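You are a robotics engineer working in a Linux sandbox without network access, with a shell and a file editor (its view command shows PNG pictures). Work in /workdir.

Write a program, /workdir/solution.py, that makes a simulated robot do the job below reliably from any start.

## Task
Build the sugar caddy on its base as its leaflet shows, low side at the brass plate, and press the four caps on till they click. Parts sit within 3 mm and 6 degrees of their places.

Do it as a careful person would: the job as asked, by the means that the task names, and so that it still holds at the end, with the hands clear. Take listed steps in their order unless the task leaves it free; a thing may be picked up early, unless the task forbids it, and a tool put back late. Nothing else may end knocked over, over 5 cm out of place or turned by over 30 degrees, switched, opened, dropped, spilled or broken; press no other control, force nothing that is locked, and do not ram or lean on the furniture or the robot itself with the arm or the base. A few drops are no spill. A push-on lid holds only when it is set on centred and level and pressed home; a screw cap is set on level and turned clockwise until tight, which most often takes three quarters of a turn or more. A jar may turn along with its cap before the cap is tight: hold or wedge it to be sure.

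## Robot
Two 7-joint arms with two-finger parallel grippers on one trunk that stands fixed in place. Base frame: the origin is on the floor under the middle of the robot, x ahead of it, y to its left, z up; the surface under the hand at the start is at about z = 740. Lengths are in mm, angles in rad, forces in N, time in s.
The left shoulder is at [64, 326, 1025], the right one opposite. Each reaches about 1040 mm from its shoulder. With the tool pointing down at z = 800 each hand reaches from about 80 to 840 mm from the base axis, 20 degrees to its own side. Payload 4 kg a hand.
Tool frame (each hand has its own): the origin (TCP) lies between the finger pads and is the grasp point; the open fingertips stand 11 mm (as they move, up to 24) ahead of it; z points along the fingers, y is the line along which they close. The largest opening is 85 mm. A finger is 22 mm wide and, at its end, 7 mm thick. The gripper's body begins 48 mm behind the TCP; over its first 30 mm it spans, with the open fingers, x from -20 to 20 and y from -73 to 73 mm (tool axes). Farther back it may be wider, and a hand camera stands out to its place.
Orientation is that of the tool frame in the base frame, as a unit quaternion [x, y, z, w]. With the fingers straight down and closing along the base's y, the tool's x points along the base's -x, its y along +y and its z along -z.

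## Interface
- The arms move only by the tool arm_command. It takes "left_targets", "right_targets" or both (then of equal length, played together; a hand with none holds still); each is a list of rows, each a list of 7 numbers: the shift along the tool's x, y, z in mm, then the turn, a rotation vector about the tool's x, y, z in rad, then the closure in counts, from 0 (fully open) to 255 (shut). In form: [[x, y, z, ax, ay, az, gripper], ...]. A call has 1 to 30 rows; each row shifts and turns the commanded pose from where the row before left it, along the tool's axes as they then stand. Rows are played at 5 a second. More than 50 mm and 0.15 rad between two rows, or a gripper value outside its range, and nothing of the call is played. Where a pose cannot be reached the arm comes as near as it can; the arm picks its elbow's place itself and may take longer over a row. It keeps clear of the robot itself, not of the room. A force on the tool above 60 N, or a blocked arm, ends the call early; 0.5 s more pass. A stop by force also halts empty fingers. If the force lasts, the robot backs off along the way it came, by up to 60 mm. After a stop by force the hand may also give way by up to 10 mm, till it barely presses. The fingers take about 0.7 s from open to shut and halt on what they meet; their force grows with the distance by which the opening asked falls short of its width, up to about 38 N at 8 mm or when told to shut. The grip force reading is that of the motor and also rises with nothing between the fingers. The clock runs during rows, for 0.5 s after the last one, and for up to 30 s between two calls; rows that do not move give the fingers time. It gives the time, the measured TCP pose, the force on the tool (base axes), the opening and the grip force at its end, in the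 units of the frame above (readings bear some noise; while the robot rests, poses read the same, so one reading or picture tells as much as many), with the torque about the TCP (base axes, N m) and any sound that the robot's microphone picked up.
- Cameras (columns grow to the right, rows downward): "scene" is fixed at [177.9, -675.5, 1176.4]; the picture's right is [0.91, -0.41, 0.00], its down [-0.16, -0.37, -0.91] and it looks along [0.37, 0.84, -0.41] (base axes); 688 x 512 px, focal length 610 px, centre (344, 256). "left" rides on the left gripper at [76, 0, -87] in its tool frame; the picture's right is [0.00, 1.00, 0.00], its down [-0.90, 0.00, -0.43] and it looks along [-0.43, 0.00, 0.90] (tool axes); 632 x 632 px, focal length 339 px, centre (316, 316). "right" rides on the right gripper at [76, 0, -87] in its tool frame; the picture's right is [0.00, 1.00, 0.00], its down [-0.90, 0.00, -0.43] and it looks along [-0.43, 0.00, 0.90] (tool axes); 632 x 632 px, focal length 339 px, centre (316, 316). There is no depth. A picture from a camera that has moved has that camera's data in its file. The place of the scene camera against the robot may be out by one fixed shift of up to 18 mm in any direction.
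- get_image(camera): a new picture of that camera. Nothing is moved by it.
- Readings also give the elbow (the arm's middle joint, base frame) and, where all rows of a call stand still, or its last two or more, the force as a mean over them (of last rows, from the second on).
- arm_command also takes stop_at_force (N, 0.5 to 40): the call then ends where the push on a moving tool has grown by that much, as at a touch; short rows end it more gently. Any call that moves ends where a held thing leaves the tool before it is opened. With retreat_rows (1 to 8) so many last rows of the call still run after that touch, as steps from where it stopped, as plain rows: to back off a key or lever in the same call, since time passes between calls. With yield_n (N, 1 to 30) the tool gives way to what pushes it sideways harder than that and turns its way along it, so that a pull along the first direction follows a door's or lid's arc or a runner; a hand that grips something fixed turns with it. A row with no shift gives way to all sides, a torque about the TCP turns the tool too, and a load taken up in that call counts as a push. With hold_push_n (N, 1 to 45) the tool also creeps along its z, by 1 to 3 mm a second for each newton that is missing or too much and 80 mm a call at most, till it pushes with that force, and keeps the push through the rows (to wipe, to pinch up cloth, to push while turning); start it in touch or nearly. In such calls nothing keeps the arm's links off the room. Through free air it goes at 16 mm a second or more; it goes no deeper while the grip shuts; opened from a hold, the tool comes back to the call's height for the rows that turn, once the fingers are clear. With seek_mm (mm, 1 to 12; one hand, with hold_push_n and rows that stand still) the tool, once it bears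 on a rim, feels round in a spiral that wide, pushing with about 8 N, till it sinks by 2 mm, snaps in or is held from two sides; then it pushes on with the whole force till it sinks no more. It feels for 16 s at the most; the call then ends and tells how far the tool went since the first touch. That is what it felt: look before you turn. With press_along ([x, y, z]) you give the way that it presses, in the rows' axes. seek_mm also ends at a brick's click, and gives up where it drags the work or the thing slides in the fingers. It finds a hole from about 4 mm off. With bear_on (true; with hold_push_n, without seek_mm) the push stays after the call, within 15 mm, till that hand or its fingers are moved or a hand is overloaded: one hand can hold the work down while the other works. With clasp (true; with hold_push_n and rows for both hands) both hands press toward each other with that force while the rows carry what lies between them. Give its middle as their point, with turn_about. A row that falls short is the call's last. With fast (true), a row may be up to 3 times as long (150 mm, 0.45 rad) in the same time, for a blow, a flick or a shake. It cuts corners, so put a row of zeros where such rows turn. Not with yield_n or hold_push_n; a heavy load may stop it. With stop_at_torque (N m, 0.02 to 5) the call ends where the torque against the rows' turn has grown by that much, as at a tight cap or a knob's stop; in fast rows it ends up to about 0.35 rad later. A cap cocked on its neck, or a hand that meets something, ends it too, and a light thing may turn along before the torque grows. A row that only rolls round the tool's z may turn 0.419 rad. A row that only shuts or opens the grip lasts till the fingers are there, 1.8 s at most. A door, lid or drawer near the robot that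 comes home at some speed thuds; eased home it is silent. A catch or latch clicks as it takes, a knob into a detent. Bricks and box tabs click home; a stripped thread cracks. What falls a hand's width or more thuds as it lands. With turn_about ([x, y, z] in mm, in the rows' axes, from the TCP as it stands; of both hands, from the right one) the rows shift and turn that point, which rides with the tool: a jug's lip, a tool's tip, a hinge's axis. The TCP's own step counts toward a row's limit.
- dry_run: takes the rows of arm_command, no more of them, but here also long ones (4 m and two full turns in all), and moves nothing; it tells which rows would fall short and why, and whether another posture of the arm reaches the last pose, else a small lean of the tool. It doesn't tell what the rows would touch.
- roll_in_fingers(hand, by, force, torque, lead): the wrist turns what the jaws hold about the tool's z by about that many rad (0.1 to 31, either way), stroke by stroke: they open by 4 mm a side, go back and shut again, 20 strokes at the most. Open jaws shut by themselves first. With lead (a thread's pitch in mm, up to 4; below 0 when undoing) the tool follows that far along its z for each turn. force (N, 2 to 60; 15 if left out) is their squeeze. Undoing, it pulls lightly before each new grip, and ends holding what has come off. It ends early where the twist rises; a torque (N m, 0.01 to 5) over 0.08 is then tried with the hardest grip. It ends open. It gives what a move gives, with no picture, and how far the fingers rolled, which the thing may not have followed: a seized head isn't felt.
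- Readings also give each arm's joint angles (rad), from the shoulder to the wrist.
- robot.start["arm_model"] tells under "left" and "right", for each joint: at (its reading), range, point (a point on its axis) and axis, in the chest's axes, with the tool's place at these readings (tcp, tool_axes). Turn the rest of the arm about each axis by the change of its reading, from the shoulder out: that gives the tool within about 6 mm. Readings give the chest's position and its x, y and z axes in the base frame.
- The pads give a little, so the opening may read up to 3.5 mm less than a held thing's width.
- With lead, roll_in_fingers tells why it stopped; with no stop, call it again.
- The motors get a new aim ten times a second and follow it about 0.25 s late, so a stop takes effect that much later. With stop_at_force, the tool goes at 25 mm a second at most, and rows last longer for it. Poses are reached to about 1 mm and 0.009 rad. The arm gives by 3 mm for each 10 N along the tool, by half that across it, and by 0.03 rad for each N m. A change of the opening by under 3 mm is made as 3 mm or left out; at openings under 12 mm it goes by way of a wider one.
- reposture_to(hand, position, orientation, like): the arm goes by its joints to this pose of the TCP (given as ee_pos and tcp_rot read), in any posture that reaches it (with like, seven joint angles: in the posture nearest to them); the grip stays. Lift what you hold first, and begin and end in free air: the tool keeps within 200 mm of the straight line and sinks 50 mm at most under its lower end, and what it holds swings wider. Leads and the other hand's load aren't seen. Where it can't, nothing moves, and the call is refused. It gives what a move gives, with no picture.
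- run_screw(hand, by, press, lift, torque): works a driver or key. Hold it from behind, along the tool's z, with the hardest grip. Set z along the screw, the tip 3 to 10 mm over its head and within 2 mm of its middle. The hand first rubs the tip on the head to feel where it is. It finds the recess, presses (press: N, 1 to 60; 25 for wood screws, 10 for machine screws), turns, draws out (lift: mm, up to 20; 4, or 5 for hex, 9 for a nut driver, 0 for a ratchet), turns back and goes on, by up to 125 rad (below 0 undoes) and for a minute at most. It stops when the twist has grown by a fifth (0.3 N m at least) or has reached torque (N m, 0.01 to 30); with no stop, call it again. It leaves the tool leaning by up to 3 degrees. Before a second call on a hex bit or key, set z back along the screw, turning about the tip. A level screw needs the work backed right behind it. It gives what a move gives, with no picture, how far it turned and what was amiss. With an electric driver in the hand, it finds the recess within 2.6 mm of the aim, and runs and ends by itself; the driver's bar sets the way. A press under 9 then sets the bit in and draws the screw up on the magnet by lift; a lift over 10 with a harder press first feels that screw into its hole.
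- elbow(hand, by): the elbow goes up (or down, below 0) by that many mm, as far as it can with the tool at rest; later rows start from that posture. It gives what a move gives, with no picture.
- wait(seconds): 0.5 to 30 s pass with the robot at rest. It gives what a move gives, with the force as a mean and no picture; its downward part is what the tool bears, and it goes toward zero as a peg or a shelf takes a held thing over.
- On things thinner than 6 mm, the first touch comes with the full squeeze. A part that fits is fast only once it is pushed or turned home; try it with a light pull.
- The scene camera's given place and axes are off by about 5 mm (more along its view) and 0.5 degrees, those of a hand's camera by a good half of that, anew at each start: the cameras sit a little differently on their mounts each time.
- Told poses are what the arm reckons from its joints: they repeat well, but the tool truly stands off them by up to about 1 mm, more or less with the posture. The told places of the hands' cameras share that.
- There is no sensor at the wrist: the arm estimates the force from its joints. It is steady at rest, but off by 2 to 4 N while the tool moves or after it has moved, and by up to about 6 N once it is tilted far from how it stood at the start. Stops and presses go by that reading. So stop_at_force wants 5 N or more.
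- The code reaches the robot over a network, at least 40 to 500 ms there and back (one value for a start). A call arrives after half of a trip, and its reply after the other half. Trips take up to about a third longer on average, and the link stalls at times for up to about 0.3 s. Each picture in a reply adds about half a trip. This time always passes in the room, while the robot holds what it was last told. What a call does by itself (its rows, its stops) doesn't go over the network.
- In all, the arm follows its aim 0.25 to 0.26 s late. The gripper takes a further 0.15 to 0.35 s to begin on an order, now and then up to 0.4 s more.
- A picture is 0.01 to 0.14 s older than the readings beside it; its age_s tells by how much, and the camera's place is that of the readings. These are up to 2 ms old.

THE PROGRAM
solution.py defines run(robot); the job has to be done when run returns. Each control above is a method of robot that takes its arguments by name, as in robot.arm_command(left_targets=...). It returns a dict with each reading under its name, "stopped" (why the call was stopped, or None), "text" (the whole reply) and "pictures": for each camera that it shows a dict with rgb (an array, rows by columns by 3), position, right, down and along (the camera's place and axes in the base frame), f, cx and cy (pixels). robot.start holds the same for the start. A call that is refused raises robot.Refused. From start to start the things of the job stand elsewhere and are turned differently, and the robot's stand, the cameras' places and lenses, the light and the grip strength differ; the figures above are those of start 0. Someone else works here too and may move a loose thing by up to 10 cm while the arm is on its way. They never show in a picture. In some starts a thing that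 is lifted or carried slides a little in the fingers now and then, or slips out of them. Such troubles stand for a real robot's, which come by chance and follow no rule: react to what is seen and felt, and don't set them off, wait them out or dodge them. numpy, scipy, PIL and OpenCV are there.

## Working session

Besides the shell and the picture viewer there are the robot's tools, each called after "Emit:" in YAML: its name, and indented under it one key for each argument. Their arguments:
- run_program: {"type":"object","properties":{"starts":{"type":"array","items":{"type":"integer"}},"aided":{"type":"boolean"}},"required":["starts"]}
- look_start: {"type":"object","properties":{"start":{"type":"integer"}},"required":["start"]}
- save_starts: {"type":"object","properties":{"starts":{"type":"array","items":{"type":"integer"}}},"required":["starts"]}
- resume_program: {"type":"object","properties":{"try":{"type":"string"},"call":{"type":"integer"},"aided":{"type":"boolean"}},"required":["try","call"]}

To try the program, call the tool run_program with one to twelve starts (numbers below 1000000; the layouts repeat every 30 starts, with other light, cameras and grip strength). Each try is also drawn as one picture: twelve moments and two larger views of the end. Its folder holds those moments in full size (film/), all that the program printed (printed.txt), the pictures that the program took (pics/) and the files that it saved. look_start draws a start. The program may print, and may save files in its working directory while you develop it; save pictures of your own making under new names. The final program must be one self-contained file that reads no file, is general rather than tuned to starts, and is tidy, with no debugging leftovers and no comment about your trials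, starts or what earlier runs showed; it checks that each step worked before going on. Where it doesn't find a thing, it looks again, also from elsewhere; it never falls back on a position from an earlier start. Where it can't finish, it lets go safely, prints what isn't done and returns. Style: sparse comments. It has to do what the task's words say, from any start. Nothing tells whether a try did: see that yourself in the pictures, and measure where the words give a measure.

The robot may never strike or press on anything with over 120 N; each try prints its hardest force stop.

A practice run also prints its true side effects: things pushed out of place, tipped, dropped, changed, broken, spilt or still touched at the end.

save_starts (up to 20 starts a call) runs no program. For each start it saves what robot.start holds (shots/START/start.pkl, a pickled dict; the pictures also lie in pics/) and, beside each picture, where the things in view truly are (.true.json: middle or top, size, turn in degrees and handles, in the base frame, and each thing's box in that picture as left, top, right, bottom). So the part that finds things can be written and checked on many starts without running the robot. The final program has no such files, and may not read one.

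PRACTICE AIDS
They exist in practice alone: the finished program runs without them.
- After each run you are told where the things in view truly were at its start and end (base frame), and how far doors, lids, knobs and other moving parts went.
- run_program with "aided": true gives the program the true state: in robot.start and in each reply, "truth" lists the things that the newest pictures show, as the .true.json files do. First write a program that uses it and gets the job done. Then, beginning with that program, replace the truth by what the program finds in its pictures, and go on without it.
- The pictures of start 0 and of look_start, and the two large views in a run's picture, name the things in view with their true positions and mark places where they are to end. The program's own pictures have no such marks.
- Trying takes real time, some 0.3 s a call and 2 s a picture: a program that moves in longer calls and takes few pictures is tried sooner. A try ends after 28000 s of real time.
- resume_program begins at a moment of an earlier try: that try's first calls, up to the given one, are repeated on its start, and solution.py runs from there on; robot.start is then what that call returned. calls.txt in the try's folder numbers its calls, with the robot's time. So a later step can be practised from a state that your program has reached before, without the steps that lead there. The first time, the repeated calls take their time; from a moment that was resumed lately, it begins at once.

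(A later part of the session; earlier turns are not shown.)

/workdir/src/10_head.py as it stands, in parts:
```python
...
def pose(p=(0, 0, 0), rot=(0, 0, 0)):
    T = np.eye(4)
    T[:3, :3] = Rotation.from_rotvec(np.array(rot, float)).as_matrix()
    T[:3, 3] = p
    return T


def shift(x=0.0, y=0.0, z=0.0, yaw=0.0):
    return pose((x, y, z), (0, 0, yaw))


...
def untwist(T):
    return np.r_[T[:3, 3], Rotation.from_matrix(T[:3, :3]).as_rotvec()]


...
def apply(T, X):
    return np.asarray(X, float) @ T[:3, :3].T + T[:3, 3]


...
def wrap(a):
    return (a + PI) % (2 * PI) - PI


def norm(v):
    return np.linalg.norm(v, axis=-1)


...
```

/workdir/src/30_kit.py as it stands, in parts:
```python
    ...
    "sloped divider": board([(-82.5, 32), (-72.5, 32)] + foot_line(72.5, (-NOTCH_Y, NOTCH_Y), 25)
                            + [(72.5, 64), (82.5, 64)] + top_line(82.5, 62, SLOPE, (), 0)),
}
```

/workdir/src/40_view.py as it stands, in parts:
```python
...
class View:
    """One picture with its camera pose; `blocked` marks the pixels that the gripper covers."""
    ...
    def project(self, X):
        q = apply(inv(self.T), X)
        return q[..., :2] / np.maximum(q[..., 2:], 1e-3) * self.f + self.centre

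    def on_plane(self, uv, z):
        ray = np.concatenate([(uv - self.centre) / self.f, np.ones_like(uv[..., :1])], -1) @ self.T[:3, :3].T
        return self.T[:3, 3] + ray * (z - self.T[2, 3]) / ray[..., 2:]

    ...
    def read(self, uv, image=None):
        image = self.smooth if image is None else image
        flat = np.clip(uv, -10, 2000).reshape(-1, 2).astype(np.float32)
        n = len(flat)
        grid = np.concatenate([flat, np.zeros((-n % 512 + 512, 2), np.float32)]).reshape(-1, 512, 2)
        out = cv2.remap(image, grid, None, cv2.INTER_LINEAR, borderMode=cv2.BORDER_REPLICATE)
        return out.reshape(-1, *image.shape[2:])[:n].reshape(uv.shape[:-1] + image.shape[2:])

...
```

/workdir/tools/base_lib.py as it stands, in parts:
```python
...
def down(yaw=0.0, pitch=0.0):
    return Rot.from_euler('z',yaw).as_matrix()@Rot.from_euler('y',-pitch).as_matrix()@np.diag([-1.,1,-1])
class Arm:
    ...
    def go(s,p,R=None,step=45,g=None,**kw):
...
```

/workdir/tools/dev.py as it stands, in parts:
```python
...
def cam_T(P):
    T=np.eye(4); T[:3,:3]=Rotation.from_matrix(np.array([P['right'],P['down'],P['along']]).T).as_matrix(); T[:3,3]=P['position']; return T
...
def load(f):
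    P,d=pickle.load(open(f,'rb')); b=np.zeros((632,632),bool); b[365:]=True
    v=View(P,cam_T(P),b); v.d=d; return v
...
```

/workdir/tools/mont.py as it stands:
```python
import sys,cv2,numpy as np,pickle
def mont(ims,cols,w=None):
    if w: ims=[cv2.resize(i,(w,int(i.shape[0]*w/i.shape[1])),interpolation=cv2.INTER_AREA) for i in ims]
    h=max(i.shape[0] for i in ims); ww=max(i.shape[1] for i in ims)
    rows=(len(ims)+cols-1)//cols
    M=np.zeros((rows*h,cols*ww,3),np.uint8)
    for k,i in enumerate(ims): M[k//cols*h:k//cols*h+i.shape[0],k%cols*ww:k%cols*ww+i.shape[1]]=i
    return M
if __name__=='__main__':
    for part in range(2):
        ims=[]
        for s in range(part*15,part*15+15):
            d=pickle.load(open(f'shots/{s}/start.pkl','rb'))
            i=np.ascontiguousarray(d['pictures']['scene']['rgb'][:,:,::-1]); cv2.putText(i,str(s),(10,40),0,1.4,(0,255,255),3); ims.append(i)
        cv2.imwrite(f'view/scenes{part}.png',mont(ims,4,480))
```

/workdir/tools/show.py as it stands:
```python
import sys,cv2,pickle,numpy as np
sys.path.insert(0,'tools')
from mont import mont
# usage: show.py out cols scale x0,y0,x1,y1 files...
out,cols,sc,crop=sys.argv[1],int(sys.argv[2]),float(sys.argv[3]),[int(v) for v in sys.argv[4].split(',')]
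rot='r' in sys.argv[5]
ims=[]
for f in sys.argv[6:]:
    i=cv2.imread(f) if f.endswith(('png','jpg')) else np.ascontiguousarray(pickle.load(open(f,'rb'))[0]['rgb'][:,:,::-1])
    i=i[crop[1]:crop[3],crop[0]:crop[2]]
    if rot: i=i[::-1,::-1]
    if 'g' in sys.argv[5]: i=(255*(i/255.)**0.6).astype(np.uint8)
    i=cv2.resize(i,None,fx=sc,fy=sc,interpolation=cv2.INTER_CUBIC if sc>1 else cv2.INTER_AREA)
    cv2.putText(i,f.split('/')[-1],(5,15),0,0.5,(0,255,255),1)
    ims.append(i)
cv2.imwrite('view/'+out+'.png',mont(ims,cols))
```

View /workdir/view/a.png

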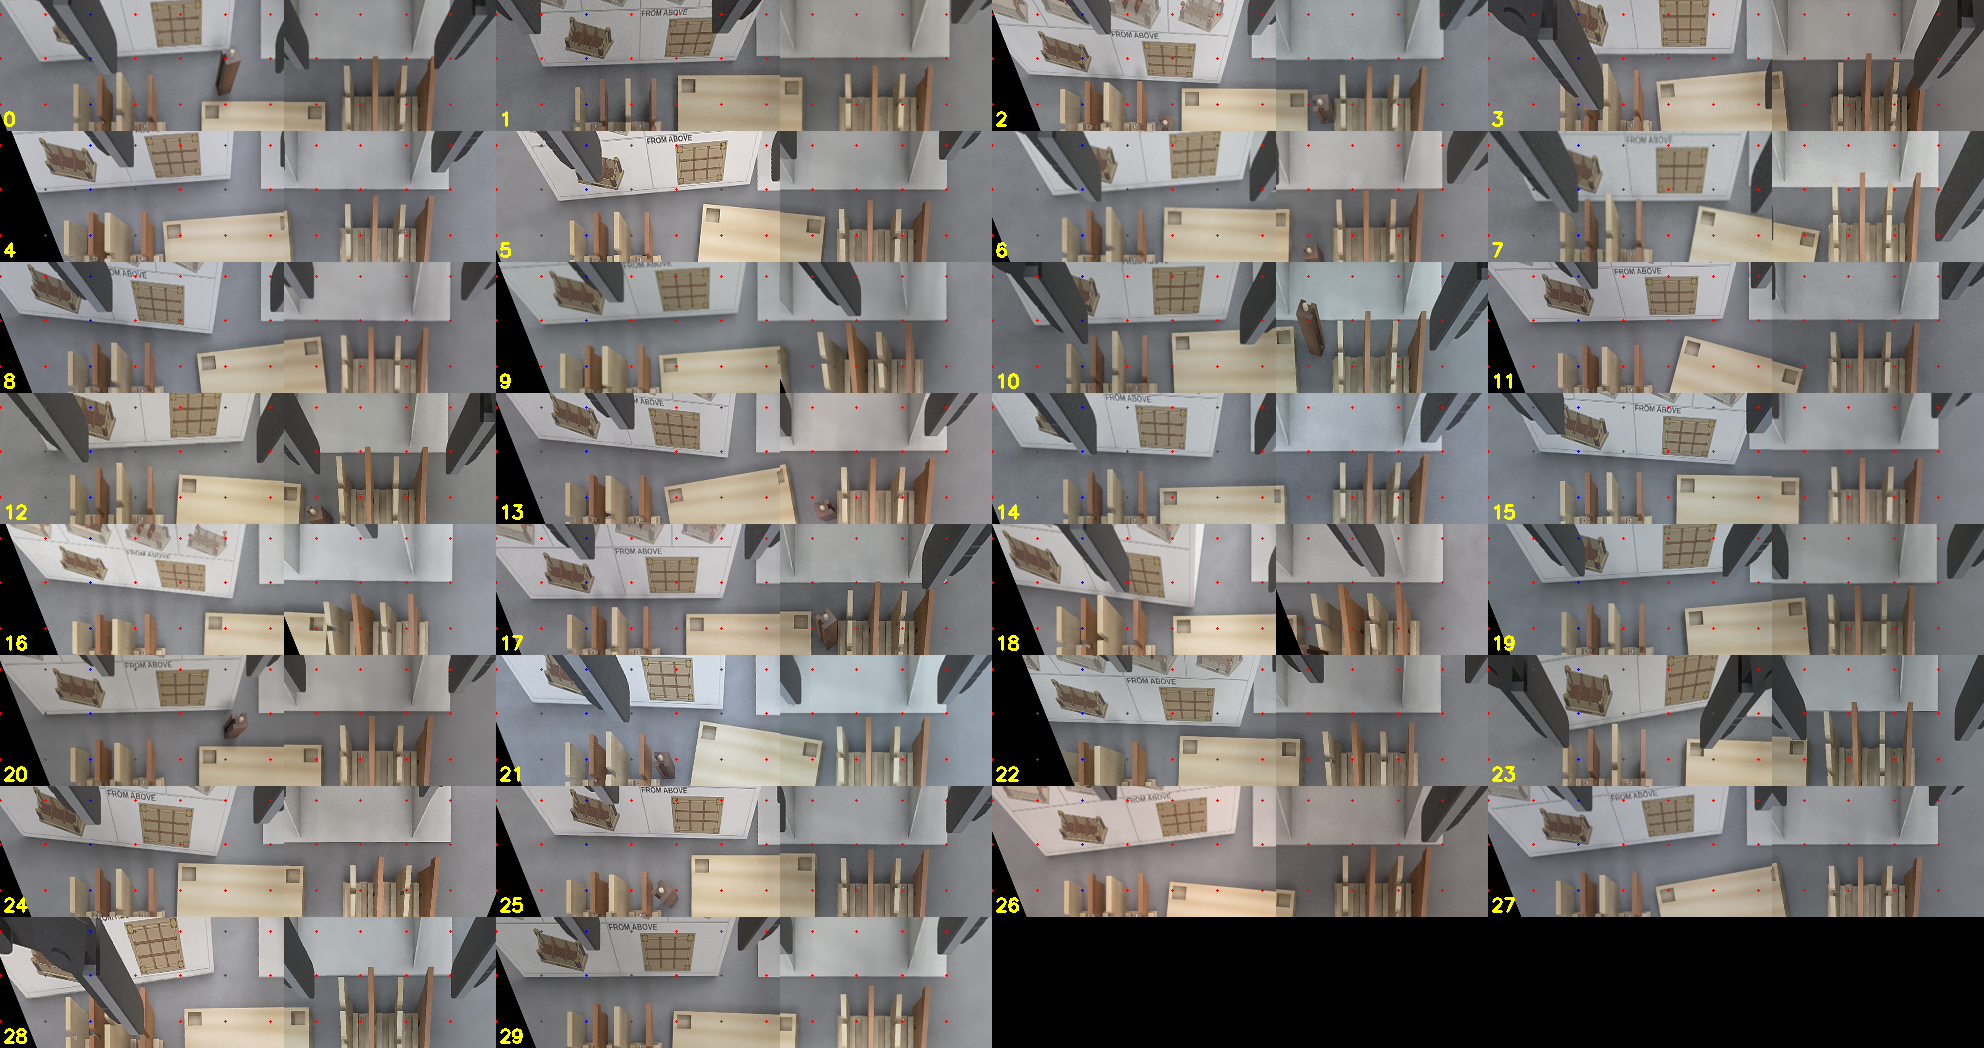

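```bash
cd /workdir; cat > /tmp/t5.py <<'E'
exec(open('tools/dev.py').read())
def sv(s,c='scene'):
    P=pickle.load(open(f'shots/{s}/start.pkl','rb'))['pictures'][c]; return View(P,cam_T(P))
v=sv(0)
for z in (970,990,1007): print(z,v.on_plane(np.array([482.,104]),z))
print(v.on_plane(np.array([632.,389]),741))
v=sv(1)
for z in (970,990,1007): print(z,v.on_plane(np.array([[360.,124],[243,131]]),z))
v2=load('runs/006_start0/side000.pkl')
for z in (970,990,1007): print(z,v2.on_plane(np.array([[631-492.,479-54],[0,479-49]]),z))
print(v2.on_plane(np.array([[631-413.,479-280],[631-578,0]]),741))
E
python3 /tmp/t5.py; python3 tools/show.py a 2 1.3 0,0,688,512 g shots/0/pics/000_scene.png shots/5/pics/000_scene.png
```

```text
970 [887.951 282.982 970.   ]
990 [819.147 190.106 990.   ]
1007 [ 760.664  111.161 1007.   ]
[ 727.963 -272.425  741.   ]
970 [[ 800.037 -612.99   970.   ]
 [ 951.206 -306.591  970.   ]]
990 [[ 688.952 -352.661  990.   ]
 [ 816.296  -94.552  990.   ]]
1007 [[ 594.529 -131.381 1007.   ]
 [ 701.622   85.682 1007.   ]]
970 [[ 426.029 -195.508  970.   ]
 [ 418.463 -186.853  970.   ]]
990 [[607.577 -32.036 990.   ]
 [643.247 -72.835 990.   ]]
1007 [[ 761.893  106.915 1007.   ]
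 [ 834.315   24.08  1007.   ]]
[[709.148 139.174 741.   ]
 [665.622 -77.979 741.   ]]
```

View /workdir/view/a.png

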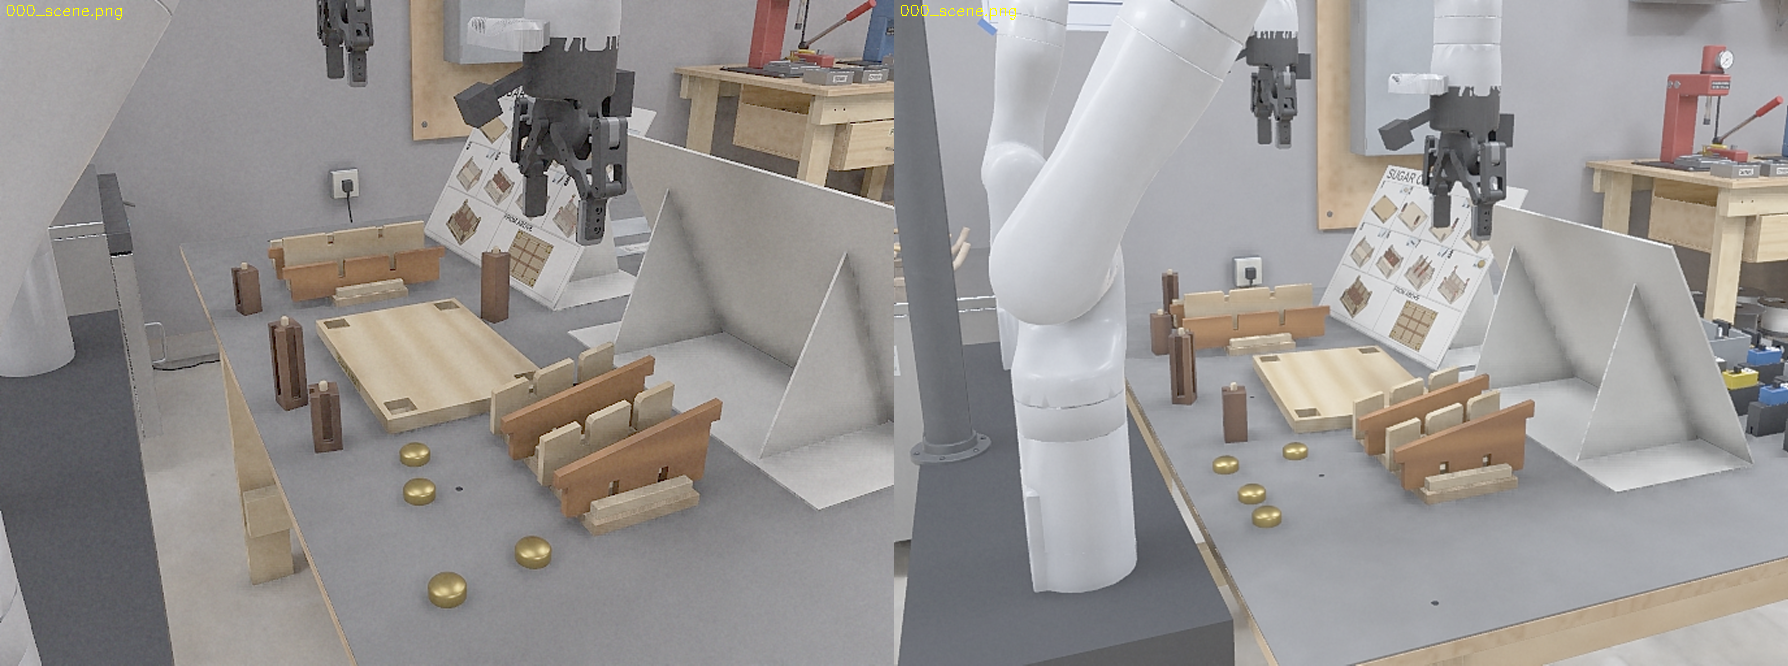

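```bash
cd /workdir; cat tools/base_lib.py > solution.py; cat >> solution.py <<'E'
def run(robot):
    L=Arm(robot,'left'); R=Arm(robot,'right')
    R.go([450,-350,1050])
    L.go([480,200,900],down(-1.4))
    np.set_printoptions(precision=1,suppress=True,linewidth=150)
    def meas(d): return np.r_[np.array(d['left_ee_pos'])-[480,200,900],np.array(d['left_joint angles'])*1000]
    m0=meas(robot.wait(seconds=0.5)); m0[:3]=0
    def back(r):
        Rr=Rot.from_rotvec(r[3:]); return [*(-Rr.inv().apply(r[:3])),*(-np.array(r[3:]))]
    def do(name,rows,**kw):
        d=robot.arm_command(left_targets=[[float(v) for v in r]+[0] for r in rows],**kw); m=meas(d)-m0; print(name,m[:3],m[3:].round().astype(int))
    rng=np.random.default_rng(0)
    for sc in (1,3):
      for k in range(5):
        r=list(rng.choice([-1,1],6)*np.array([3,3,3,.015,.015,.015])*sc); do(f'exc{sc}',[r,back(r)])
    for k in range(4):
        r=list(rng.choice([-1,1],6)*np.array([3,3,3,.015,.015,.015])); do(f'rnd',[r,back(r)])
        r=[3,3,-3,.015,.015,.015]; do('  same',[r,back(r)])
    for k in range(12): do('x+.25',[[.25,0,0,0,0,0]])
    for k in range(8): do('x-.25',[[-.25,0,0,0,0,0]])
    for k in range(8): do('yaw+.002',[[0,0,0,0,0,.002]])
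    for k in range(8): do('yaw-.002',[[0,0,0,0,0,-.002]])
    for k in range(12): do('z+2',[[0,0,2,0,0,0]])
E
```

```text
(no output)
```

Emit:
run_program:
  starts: [1]

```text
start 1: the program ran to its end; ended at 67 s after 69 calls; force stops 0; side effects: none; picture: runs/007_start1/film.png
truly, at the start (base frame, mm): caddy base middle [454.0, 172.0, 750.0], turned -90.0 degrees; short post middle [254.0, -84.0, 776.0], turned -76.0 degrees; short post middle [251.0, 249.0, 776.0], turned -152.0 degrees; tall post middle [261.0, 320.0, 792.0], turned -176.0 degrees; tall post middle [240.0, 127.0, 792.0], turned -82.0 degrees; low front board middle [405.0, 512.0, 775.0], turned 0.0 degrees; tall back board middle [405.0, 416.0, 791.0], turned 0.0 degrees; long divider middle [405.0, 464.0, 777.0], turned 0.0 degrees; long divider middle [405.0, 368.0, 777.0], turned 0.0 degrees; sloped end board middle [460.0, -68.0, 790.0], turned 0.0 degrees; sloped end board middle [460.0, -164.0, 790.0], turned 0.0 degrees; sloped divider middle [460.0, -116.0, 791.0], turned 0.0 degrees; sloped divider middle [460.0, -212.0, 791.0], turned 0.0 degrees; brass post cap middle [302.0, 89.0, 747.0], turned 19.0 degrees; brass post cap middle [319.0, -232.0, 747.0], turned 37.0 degrees; brass post cap middle [269.0, 22.0, 747.0], turned 120.0 degrees
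truly, at the end (base frame, mm): caddy base middle [454.0, 172.0, 750.0], turned -90.0 degrees; short post middle [254.0, -84.0, 776.0], turned -76.0 degrees; short post middle [251.0, 249.0, 776.0], turned -152.0 degrees; tall post middle [261.0, 320.0, 792.0], turned -176.0 degrees; tall post middle [240.0, 127.0, 792.0], turned -82.0 degrees; low front board middle [405.0, 512.0, 775.0], turned 0.0 degrees; tall back board middle [405.0, 416.0, 791.0], turned 0.0 degrees; long divider middle [405.0, 464.0, 777.0], turned 0.0 degrees; long divider middle [405.0, 368.0, 777.0], turned 0.0 degrees; sloped end board middle [460.0, -68.0, 790.0], turned 0.0 degrees; sloped end board middle [460.0, -164.0, 790.0], turned 0.0 degrees; sloped divider middle [460.0, -116.0, 791.0], turned 0.0 degrees; sloped divider middle [460.0, -212.0, 791.0], turned 0.0 degrees; brass post cap middle [302.0, 89.0, 747.0], turned 19.0 degrees; brass post cap middle [319.0, -232.0, 747.0], turned 37.0 degrees; brass post cap middle [269.0, 22.0, 747.0], turned 120.0 degrees
 [ 0.1  0.5 -0.7] [-5  0 -7  0  5  0 -6]
rnd [ 0.2 -0.3  0.3] [-3  0 -7 -4  7  3 -9]
  same [-0.2  0.3 -0.1] [-5 -1 -7  2  7 -4 -9]
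x+.25 [-0.4  0.2 -0.4] [-5 -1 -7  3  5 -5 -9]
x+.25 [-0.4  0.2 -0.4] [-5 -1 -7  3  5 -5 -9]
x+.25 [-0.3  0.2 -0.4] [-5 -1 -7  3  5 -5 -9]
x+.25 [-0.3  0.2 -0.4] [-5 -1 -7  3  5 -5 -9]
x+.25 [-0.4  0.2 -0.4] [-5 -1 -7  3  5 -5 -9]
x+.25 [-0.9  1.3 -0.6] [-5 -3 -7  5  7 -5 -7]
x+.25 [-0.7  1.2 -0.4] [-5 -3 -7  5  7 -5 -7]
x+.25 [-0.8  1.2 -0.4] [-5 -3 -7  5  7 -5 -7]
x+.25 [-0.8  1.2 -0.4] [-5 -3 -7  5  7 -5 -7]
x+.25 [-0.8  1.2 -0.4] [-5 -3 -7  5  7 -5 -7]
x+.25 [-0.8  1.2 -0.4] [-5 -3 -7  5  7 -5 -7]
x+.25 [-1.2  2.5 -0.4] [-7 -5 -7  8  7 -7 -6]
x-.25 [-1.1  2.3 -0.3] [-7 -5 -7  7  7 -7 -6]
x-.25 [-0.7  1.3 -0.2] [-5 -3 -7  5  7 -5 -7]
x-.25 [-0.8  1.4 -0.4] [-5 -3 -7  5  7 -5 -7]
x-.25 [-0.8  1.4 -0.3] [-5 -3 -7  5  7 -5 -7]
x-.25 [-0.8  1.4 -0.3] [-5 -3 -7  5  7 -5 -7]
x-.25 [-0.8  1.4 -0.3] [-5 -3 -7  5  7 -5 -7]
x-.25 [-0.4  0.5 -0.3] [-5 -1 -7  3  5 -5 -9]
x-.25 [-0.5  0.5 -0.5] [-5 -1 -7  3  5 -5 -9]
yaw+.002 [-0.5  0.5 -0.4] [-5 -1 -7  3  5 -5 -9]
yaw+.002 [-0.5  0.5 -0.4] [-5 -1 -7  3  5 -5 -9]
yaw+.002 [-0.5  0.5 -0.5] [-7 -1 -8  3  7 -5  0]
yaw+.002 [-0.5  0.5 -0.4] [-5 -3 -8  3  7 -5  0]
yaw+.002 [-0.5  0.5 -0.4] [-5 -1 -8  3  7 -5  0]
yaw+.002 [-0.5  0.5 -0.4] [-5 -1 -8  3  7 -5  0]
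yaw+.002 [-0.5  0.5 -0.5] [ -7  -3 -12   3   9  -5   7]
yaw+.002 [-0.5  0.5 -0.4] [ -7  -3 -12   3   9  -5   7]
yaw-.002 [-0.5  0.5 -0.4] [ -7  -3 -12   3   9  -5   7]
yaw-.002 [-0.5  0.5 -0.4] [ -7  -3 -12   3   9  -5   7]
yaw-.002 [-0.5  0.5 -0.4] [-5 -3 -8  3  7 -5  0]
yaw-.002 [-0.5  0.5 -0.5] [-5 -1 -8  3  7 -5  0]
yaw-.002 [-0.5  0.5 -0.4] [-5 -3 -8  3  7 -5  0]
yaw-.002 [-0.5  0.5 -0.4] [-5 -3 -8  3  7 -5  0]
yaw-.002 [-0.5  0.5 -0.3] [-5 -1 -7  3  5 -5 -9]
yaw-.002 [-0.5  0.5 -0.5] [-5 -1 -7  3  7 -5 -9]
z+2 [-0.7  0.5 -2.5] [ -5   2  -8   7   3 -11  -7]
z+2 [-0.6  0.4 -4.7] [ -7   4 -10   8   2 -16  -4]
z+2 [-0.7  0.5 -6.6] [ -8   7 -12  12  -2 -21  -2]
z+2 [-0.7  0.5 -8.7] [-10  11 -14  15  -4 -26   0]
z+2 [ -0.7   0.5 -10.9] [-10  13 -15  17  -5 -32   1]
z+2 [ -0.7   0.6 -13. ] [-12  18 -17  19  -9 -38   3]
z+2 [ -0.6   0.5 -14.1] [-14  18 -19  22 -11 -42   5]
z+2 [ -0.6   0.6 -16.3] [-15  23 -21  24 -12 -47   7]
z+2 [ -0.4   0.6 -18.5] [-17  25 -22  28 -16 -52  10]
z+2 [ -0.3   0.6 -20.7] [-19  30 -24  29 -19 -58  12]
z+2 [ -0.3   0.5 -22.6] [-19  32 -26  31 -21 -63  14]
z+2 [ -0.7   0.6 -24.7] [-21  35 -28  35 -25 -70  17]
```

```bash
cd /workdir; head -20 runs/007_start1/printed.txt
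```

```text
right go [ 450 -350 1050] err [-0.3  0.5  0.1] [0. 0. 0.] None F [-1.8, 0.3, 1.4] t 2.0 []
left go [480 200 900] err [ 0.  -0.3 -0.4] [ 0.004  0.002 -0.005] None F [-0.6, 1.8, 1.1] t 4.9 []
exc1 [-0.6  0.6 -0.4] [ 0  0  0  3  0 -2  0]
exc1 [-0.1  0.6  0.1] [-1  0  0  2  2  0  0]
exc1 [-0.2  0.3 -0.5] [-3  0 -1  3 -2 -4  0]
exc1 [-0.1  0.1 -0.3] [ 2  2  0 -2  3  2 -6]
exc1 [-0.2 -0.5 -0.9] [-5  0 -3  2 -4 -2  1]
exc3 [ 0.3 -0.2  0.2] [-5 -1 -3  0 -2  0 -4]
exc3 [ 0.3 -0.1  0.1] [-5 -1 -5  2  0 -2  0]
exc3 [-0.2 -0.1 -0.2] [-1 -1 -3  3  5 -4 -6]
exc3 [ 0.2 -0.2  0.2] [-3 -3 -5  5  2 -7 -4]
exc3 [ 0.   0.8 -0.1] [-3  0 -3  0  3  0 -9]
rnd [-0.2 -0.3 -0.3] [-3 -1 -7  3  3 -5 -4]
  same [-0.7 -0.3 -0.4] [-3 -3 -7  5  3 -7 -4]
rnd [ 0.2 -0.1 -0.3] [-7  0 -7 -2  2  0 -7]
  same [-0.5  0.1 -0.5] [-7  0 -8  0  3  0 -2]
rnd [-0.4 -0.1 -0.5] [-7 -1 -8  2  3 -4 -4]
  same [ 0.1  0.5 -0.7] [-5  0 -7  0  5  0 -6]
rnd [ 0.2 -0.3  0.3] [-3  0 -7 -4  7  3 -9]
  same [-0.2  0.3 -0.1] [-5 -1 -7  2  7 -4 -9]
```

```bash
cd /workdir; sed -i 's/\[(72.5, 64), (82.5, 64)\]/[(72.5, 61), (82.5, 61)]/' src/30_kit.py
cat > src/50_hand.py <<'E'

# ---------------------------------------------------------------- the hands

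DOWN = pose(rot=(0, PI, 0))
MOUNT = np.array([[0, -0.9028, -0.43, 76.2], [1, 0, 0, 0], [0, -0.43, 0.9028, -86.7], [0, 0, 0, 1]])
WRIST, UPPER_ARM, FOREARM = 309.0, 421.0, 314.0


class Setback(Exception):
    """A step that did not work out."""


def tool_pose(p, heading, tilt=0.0):
    """Fingers down, the camera looking along the heading; tilt raises the camera's side."""
    return shift(*p, heading) @ pose(rot=(0, tilt, 0)) @ DOWN


def heading_of(T):
    return np.arctan2(-T[0, 1], T[1, 1])


def camera_over(p, heading, tilt):
    """The tool pose that puts the camera at p."""
    T = tool_pose((0, 0, 0), heading, tilt)
    return shift(*(np.array(p) - apply(T, MOUNT[:3, 3]))) @ T


def tip_reach(opening):
    """How far the fingertips stand ahead of the TCP."""
    return np.interp(opening, (0, 18, 30, 42, 55, 70, 85), (24, 23.8, 23.0, 21.7, 19.5, 16, 11))


def gripper_blocks(opening):
    """Convex blocks, as corner points in the tool frame, that cover the fingers and the palm."""
    y, z = opening / 2, tip_reach(opening)
    knuckle = np.interp(opening, (0, 18, 50, 85), (-64, -70, -81, -93))
    outer = np.interp(opening, (0, 18, 50, 85), (63, 67, 73, 73))
    sides = [(11, [(y, z), (y + 7, z), (y + 13, z - 7), (y + 14, z - 40), (y, z - 40)]),
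             (14, [(y + 14, z - 40), (y + 33, z - 45), (outer, knuckle), (outer - 20, knuckle - 8), (y, z - 50)]),
             (19.5, [(y + 1, z - 38), (y + 13, z - 38), (26, -85), (2, -85)])]
    blocks = [np.array([(x, s * a, b) for x in (-half, half) for a, b in ring])
              for half, ring in sides for s in (-1, 1)]
    return blocks + [np.array(list(itertools.product((-20, 20), (-24, 24), (-48, -90))), float)]


def between(A, B, turn=None, step=45.0, swing=0.14):
    """Poses from A (left out) to B, turning about the vertical by `turn` or else the short way."""
    if turn is None:
        turn = wrap(heading_of(B) - heading_of(A))
    rest = untwist(inv(shift(yaw=turn) @ A) @ B)[3:]
    travel = B[:3, 3] - A[:3, 3]
    n = int(max(1, np.ceil(norm(travel) / step), np.ceil((abs(turn) + norm(rest)) / swing)))
    out = []
    for k in np.arange(1, n + 1) / n:
        T = shift(yaw=turn * k) @ A @ pose(rot=rest * k)
        T[:3, 3] = A[:3, 3] + travel * k
        out.append(T)
    return out


def at_height(T, z):
    return shift(z=z - T[2, 3]) @ T


class Hand:
    def __init__(self, robot, side):
        self.robot, self.side = robot, side
        self.sign = 1 if side == "left" else -1
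        chest = np.array(robot.start["chest position"])
        self.shoulder = chest + robot.start["arm_model"][side]["point"][1]
        self.lens = np.eye(4)
        self.closure = 0
        self.read(robot.start)

    def read(self, reply):
        self.T = pose(reply[self.side + "_ee_pos"], Rotation.from_quat(reply[self.side + "_tcp_rot"]).as_rotvec())
        self.opening = reply[self.side + "_opening"]
        self.force = np.array(reply[self.side + "_force"])
        self.roll = reply[self.side + "_joint angles"][6]
        self.elbow = np.array(reply[self.side + "_elbow"])
        return reply

    def rows(self, path, start):
        steps = [untwist(inv(A) @ B) for A, B in zip([start] + path[:-1], path)]
        return [[*map(float, step), self.closure] for step in steps]

    def play(self, path, **options):
        """Plays a list of tool poses, taken as steps from the present reading."""
        rows = self.rows(path, self.T)
        for i in range(0, len(rows), 30):
            reply = self.read(self.robot.arm_command(**{self.side + "_targets": rows[i:i + 30]}, **options))
            if reply["stopped"]:
                break
        return reply

    def line(self, T, step=45.0, **options):
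        return self.play(between(self.T, T, step=step), **options)

    def grip(self, opening):
        """Drives the fingers to an opening; 0 shuts them with the full force."""
        self.closure = int(round(np.clip(255 - 3 * opening, 0, 255)))
        return self.play([self.T] * 2)

    def posture(self, T):
        """With the elbow up: the wrist's distance, its bend and roll, and the forearm's bearing."""
        to_wrist = apply(T, (0, 0, -WRIST)) - self.shoulder
        d = norm(to_wrist)
        ahead = to_wrist / d
        up = np.array([0, 0, 1]) - ahead[2] * ahead
        a = np.arccos(np.clip((d * d + UPPER_ARM ** 2 - FOREARM ** 2) / (2 * d * UPPER_ARM), -1, 1))
        forearm = to_wrist - UPPER_ARM * (np.cos(a) * ahead + np.sin(a) * up / norm(up))
        f = forearm @ T[:3, :3] / norm(forearm)
        return d, np.arccos(f[2]), -self.sign * np.arctan2(f[1], f[0]), np.arctan2(to_wrist[1], to_wrist[0])

    def strain(self, T):
        """0 for an easy pose, about 1 for a doubtful one, 10 and more out of reach."""
        d, bend, roll, _ = self.posture(T)
        return (max(0, (d - 660) / 50) ** 2 + 10 * (d > 728) + max(0, (330 - d) / 50) ** 2
                + max(0, (bend - 1.75) / 0.2) ** 2 + max(0, (abs(roll) - 2.4) / 0.6) ** 2)

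    def turns_to(self, T, start, roll, bearing):
        """The turns about the vertical that lead to T, the one that suits the wrist first."""
        _, _, new_roll, new_bearing = self.posture(T)
        wanted = -self.sign * (new_roll - roll) + wrap(new_bearing - bearing)
        short = wrap(heading_of(T) - heading_of(start))
        return sorted((short, short - np.copysign(2 * PI, short)), key=lambda turn: abs(turn - wanted))

    def turns(self, T):
        forearm = apply(self.T, (0, 0, -WRIST)) - self.elbow
        return self.turns_to(T, self.T, self.roll, np.arctan2(forearm[1], forearm[0]))

    def reaches(self, path):
        """Asks the robot whether it could follow the path from where it is."""
        path = path[::-1][::len(path) // 30 + 1][::-1]
        try:
            return "every row is in reach" in self.robot.dry_run(
                **{self.side + "_targets": self.rows(path, self.T)})["text"]
        except self.robot.Refused:
            return False

    def look(self):
        picture = self.robot.get_image(camera=self.side)["pictures"][self.side]
        return self.view(picture)

    def view(self, picture):
        axes = np.array([picture["right"], picture["down"], picture["along"]]).T
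        told = pose(picture["position"], Rotation.from_matrix(axes).as_rotvec())
        view = View(picture, told @ self.lens)
        view.told, view.tool, view.opening = told, told @ inv(MOUNT), self.opening
        mask = np.zeros(view.blocked.shape, np.uint8)
        for block in gripper_blocks(self.opening):
            block = block.copy()
            block[:, 2] = np.maximum(block[:, 2], -85)
            uv = view.project(apply(view.tool, block))
            cv2.fillConvexPoly(mask, cv2.convexHull(uv.round().astype(np.int32)), 1)
        view.blocked = cv2.dilate(mask, np.ones((7, 7), np.uint8)) > 0
        return view

E
cat > src/90_main.py <<'E'
import pickle
def run(robot):
    hands=[Hand(robot,'left'),Hand(robot,'right')]
    out=[]
    def go(h,T,z=None):
        z=max(h.T[2,3],T[2,3]) if z is None else z
        for turn in h.turns(T):
            A,B=at_height(h.T,z),at_height(T,z)
            path=between(h.T,A)+between(A,B,turn)+between(B,T)
            ok=h.reaches(path)
            if ok: break
            print('  no reach',turn)
        if not ok: return False
        pred=h.posture(T); r=h.play(path)
        print(h.side,T[:3,3].round(),'turn %.2f'%turn,'err',untwist(inv(T)@h.T).round(3),'q7 %.2f pred %.2f bend %.2f pred %.2f d %.0f'%(h.roll,pred[2],r[h.side+'_joint angles'][5],pred[1],pred[0]),r['stopped'],r['t'])
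        return True
    def pic(h,tag):
        P=robot.get_image(camera=h.side)['pictures'][h.side]; out.append((tag,h.side,P,h.T,h.opening))
    base=[t for t in robot.start['truth'] if t['name']=='caddy base'][0]['centre']
    for h in hands:
        go(h,camera_over((420,480*h.sign,1150),-h.sign*PI/2,0.0)); pic(h,'s')
    for h in hands:
        for p in ((480,240),(400,0)):
            go(h,camera_over((p[0],p[1]*h.sign,1150),-h.sign*PI/2,0.0)); pic(h,'s')
        if go(h,camera_over((base[0]-210,base[1]+40*h.sign,1020),-h.sign*PI/2,0.15)): pic(h,'plate')
        for a in (-h.sign*PI/2,PI,h.sign*PI/2):
            if go(h,camera_over((base[0]-50*np.cos(a),base[1]-50*np.sin(a),1060),a,0.15)): pic(h,'c')
        go(h,tool_pose((330,540*h.sign,1060),PI+h.sign*0.6))
    pickle.dump(out,open('survey.pkl','wb'))
E
cat > tools/build.sh <<'E'
#!/bin/bash
cd /workdir
if [ "$1" = final ]; then cat src/[0-9]*.py | grep -v '# DEV$' > solution.py; else cat src/[0-9]*.py > solution.py; [ -f src/dev_extra.py ] && cat src/dev_extra.py >> solution.py; fi
python3 -m py_compile solution.py && wc -l solution.py
E
chmod +x tools/build.sh; tools/build.sh
```

```text
564 solution.py
```

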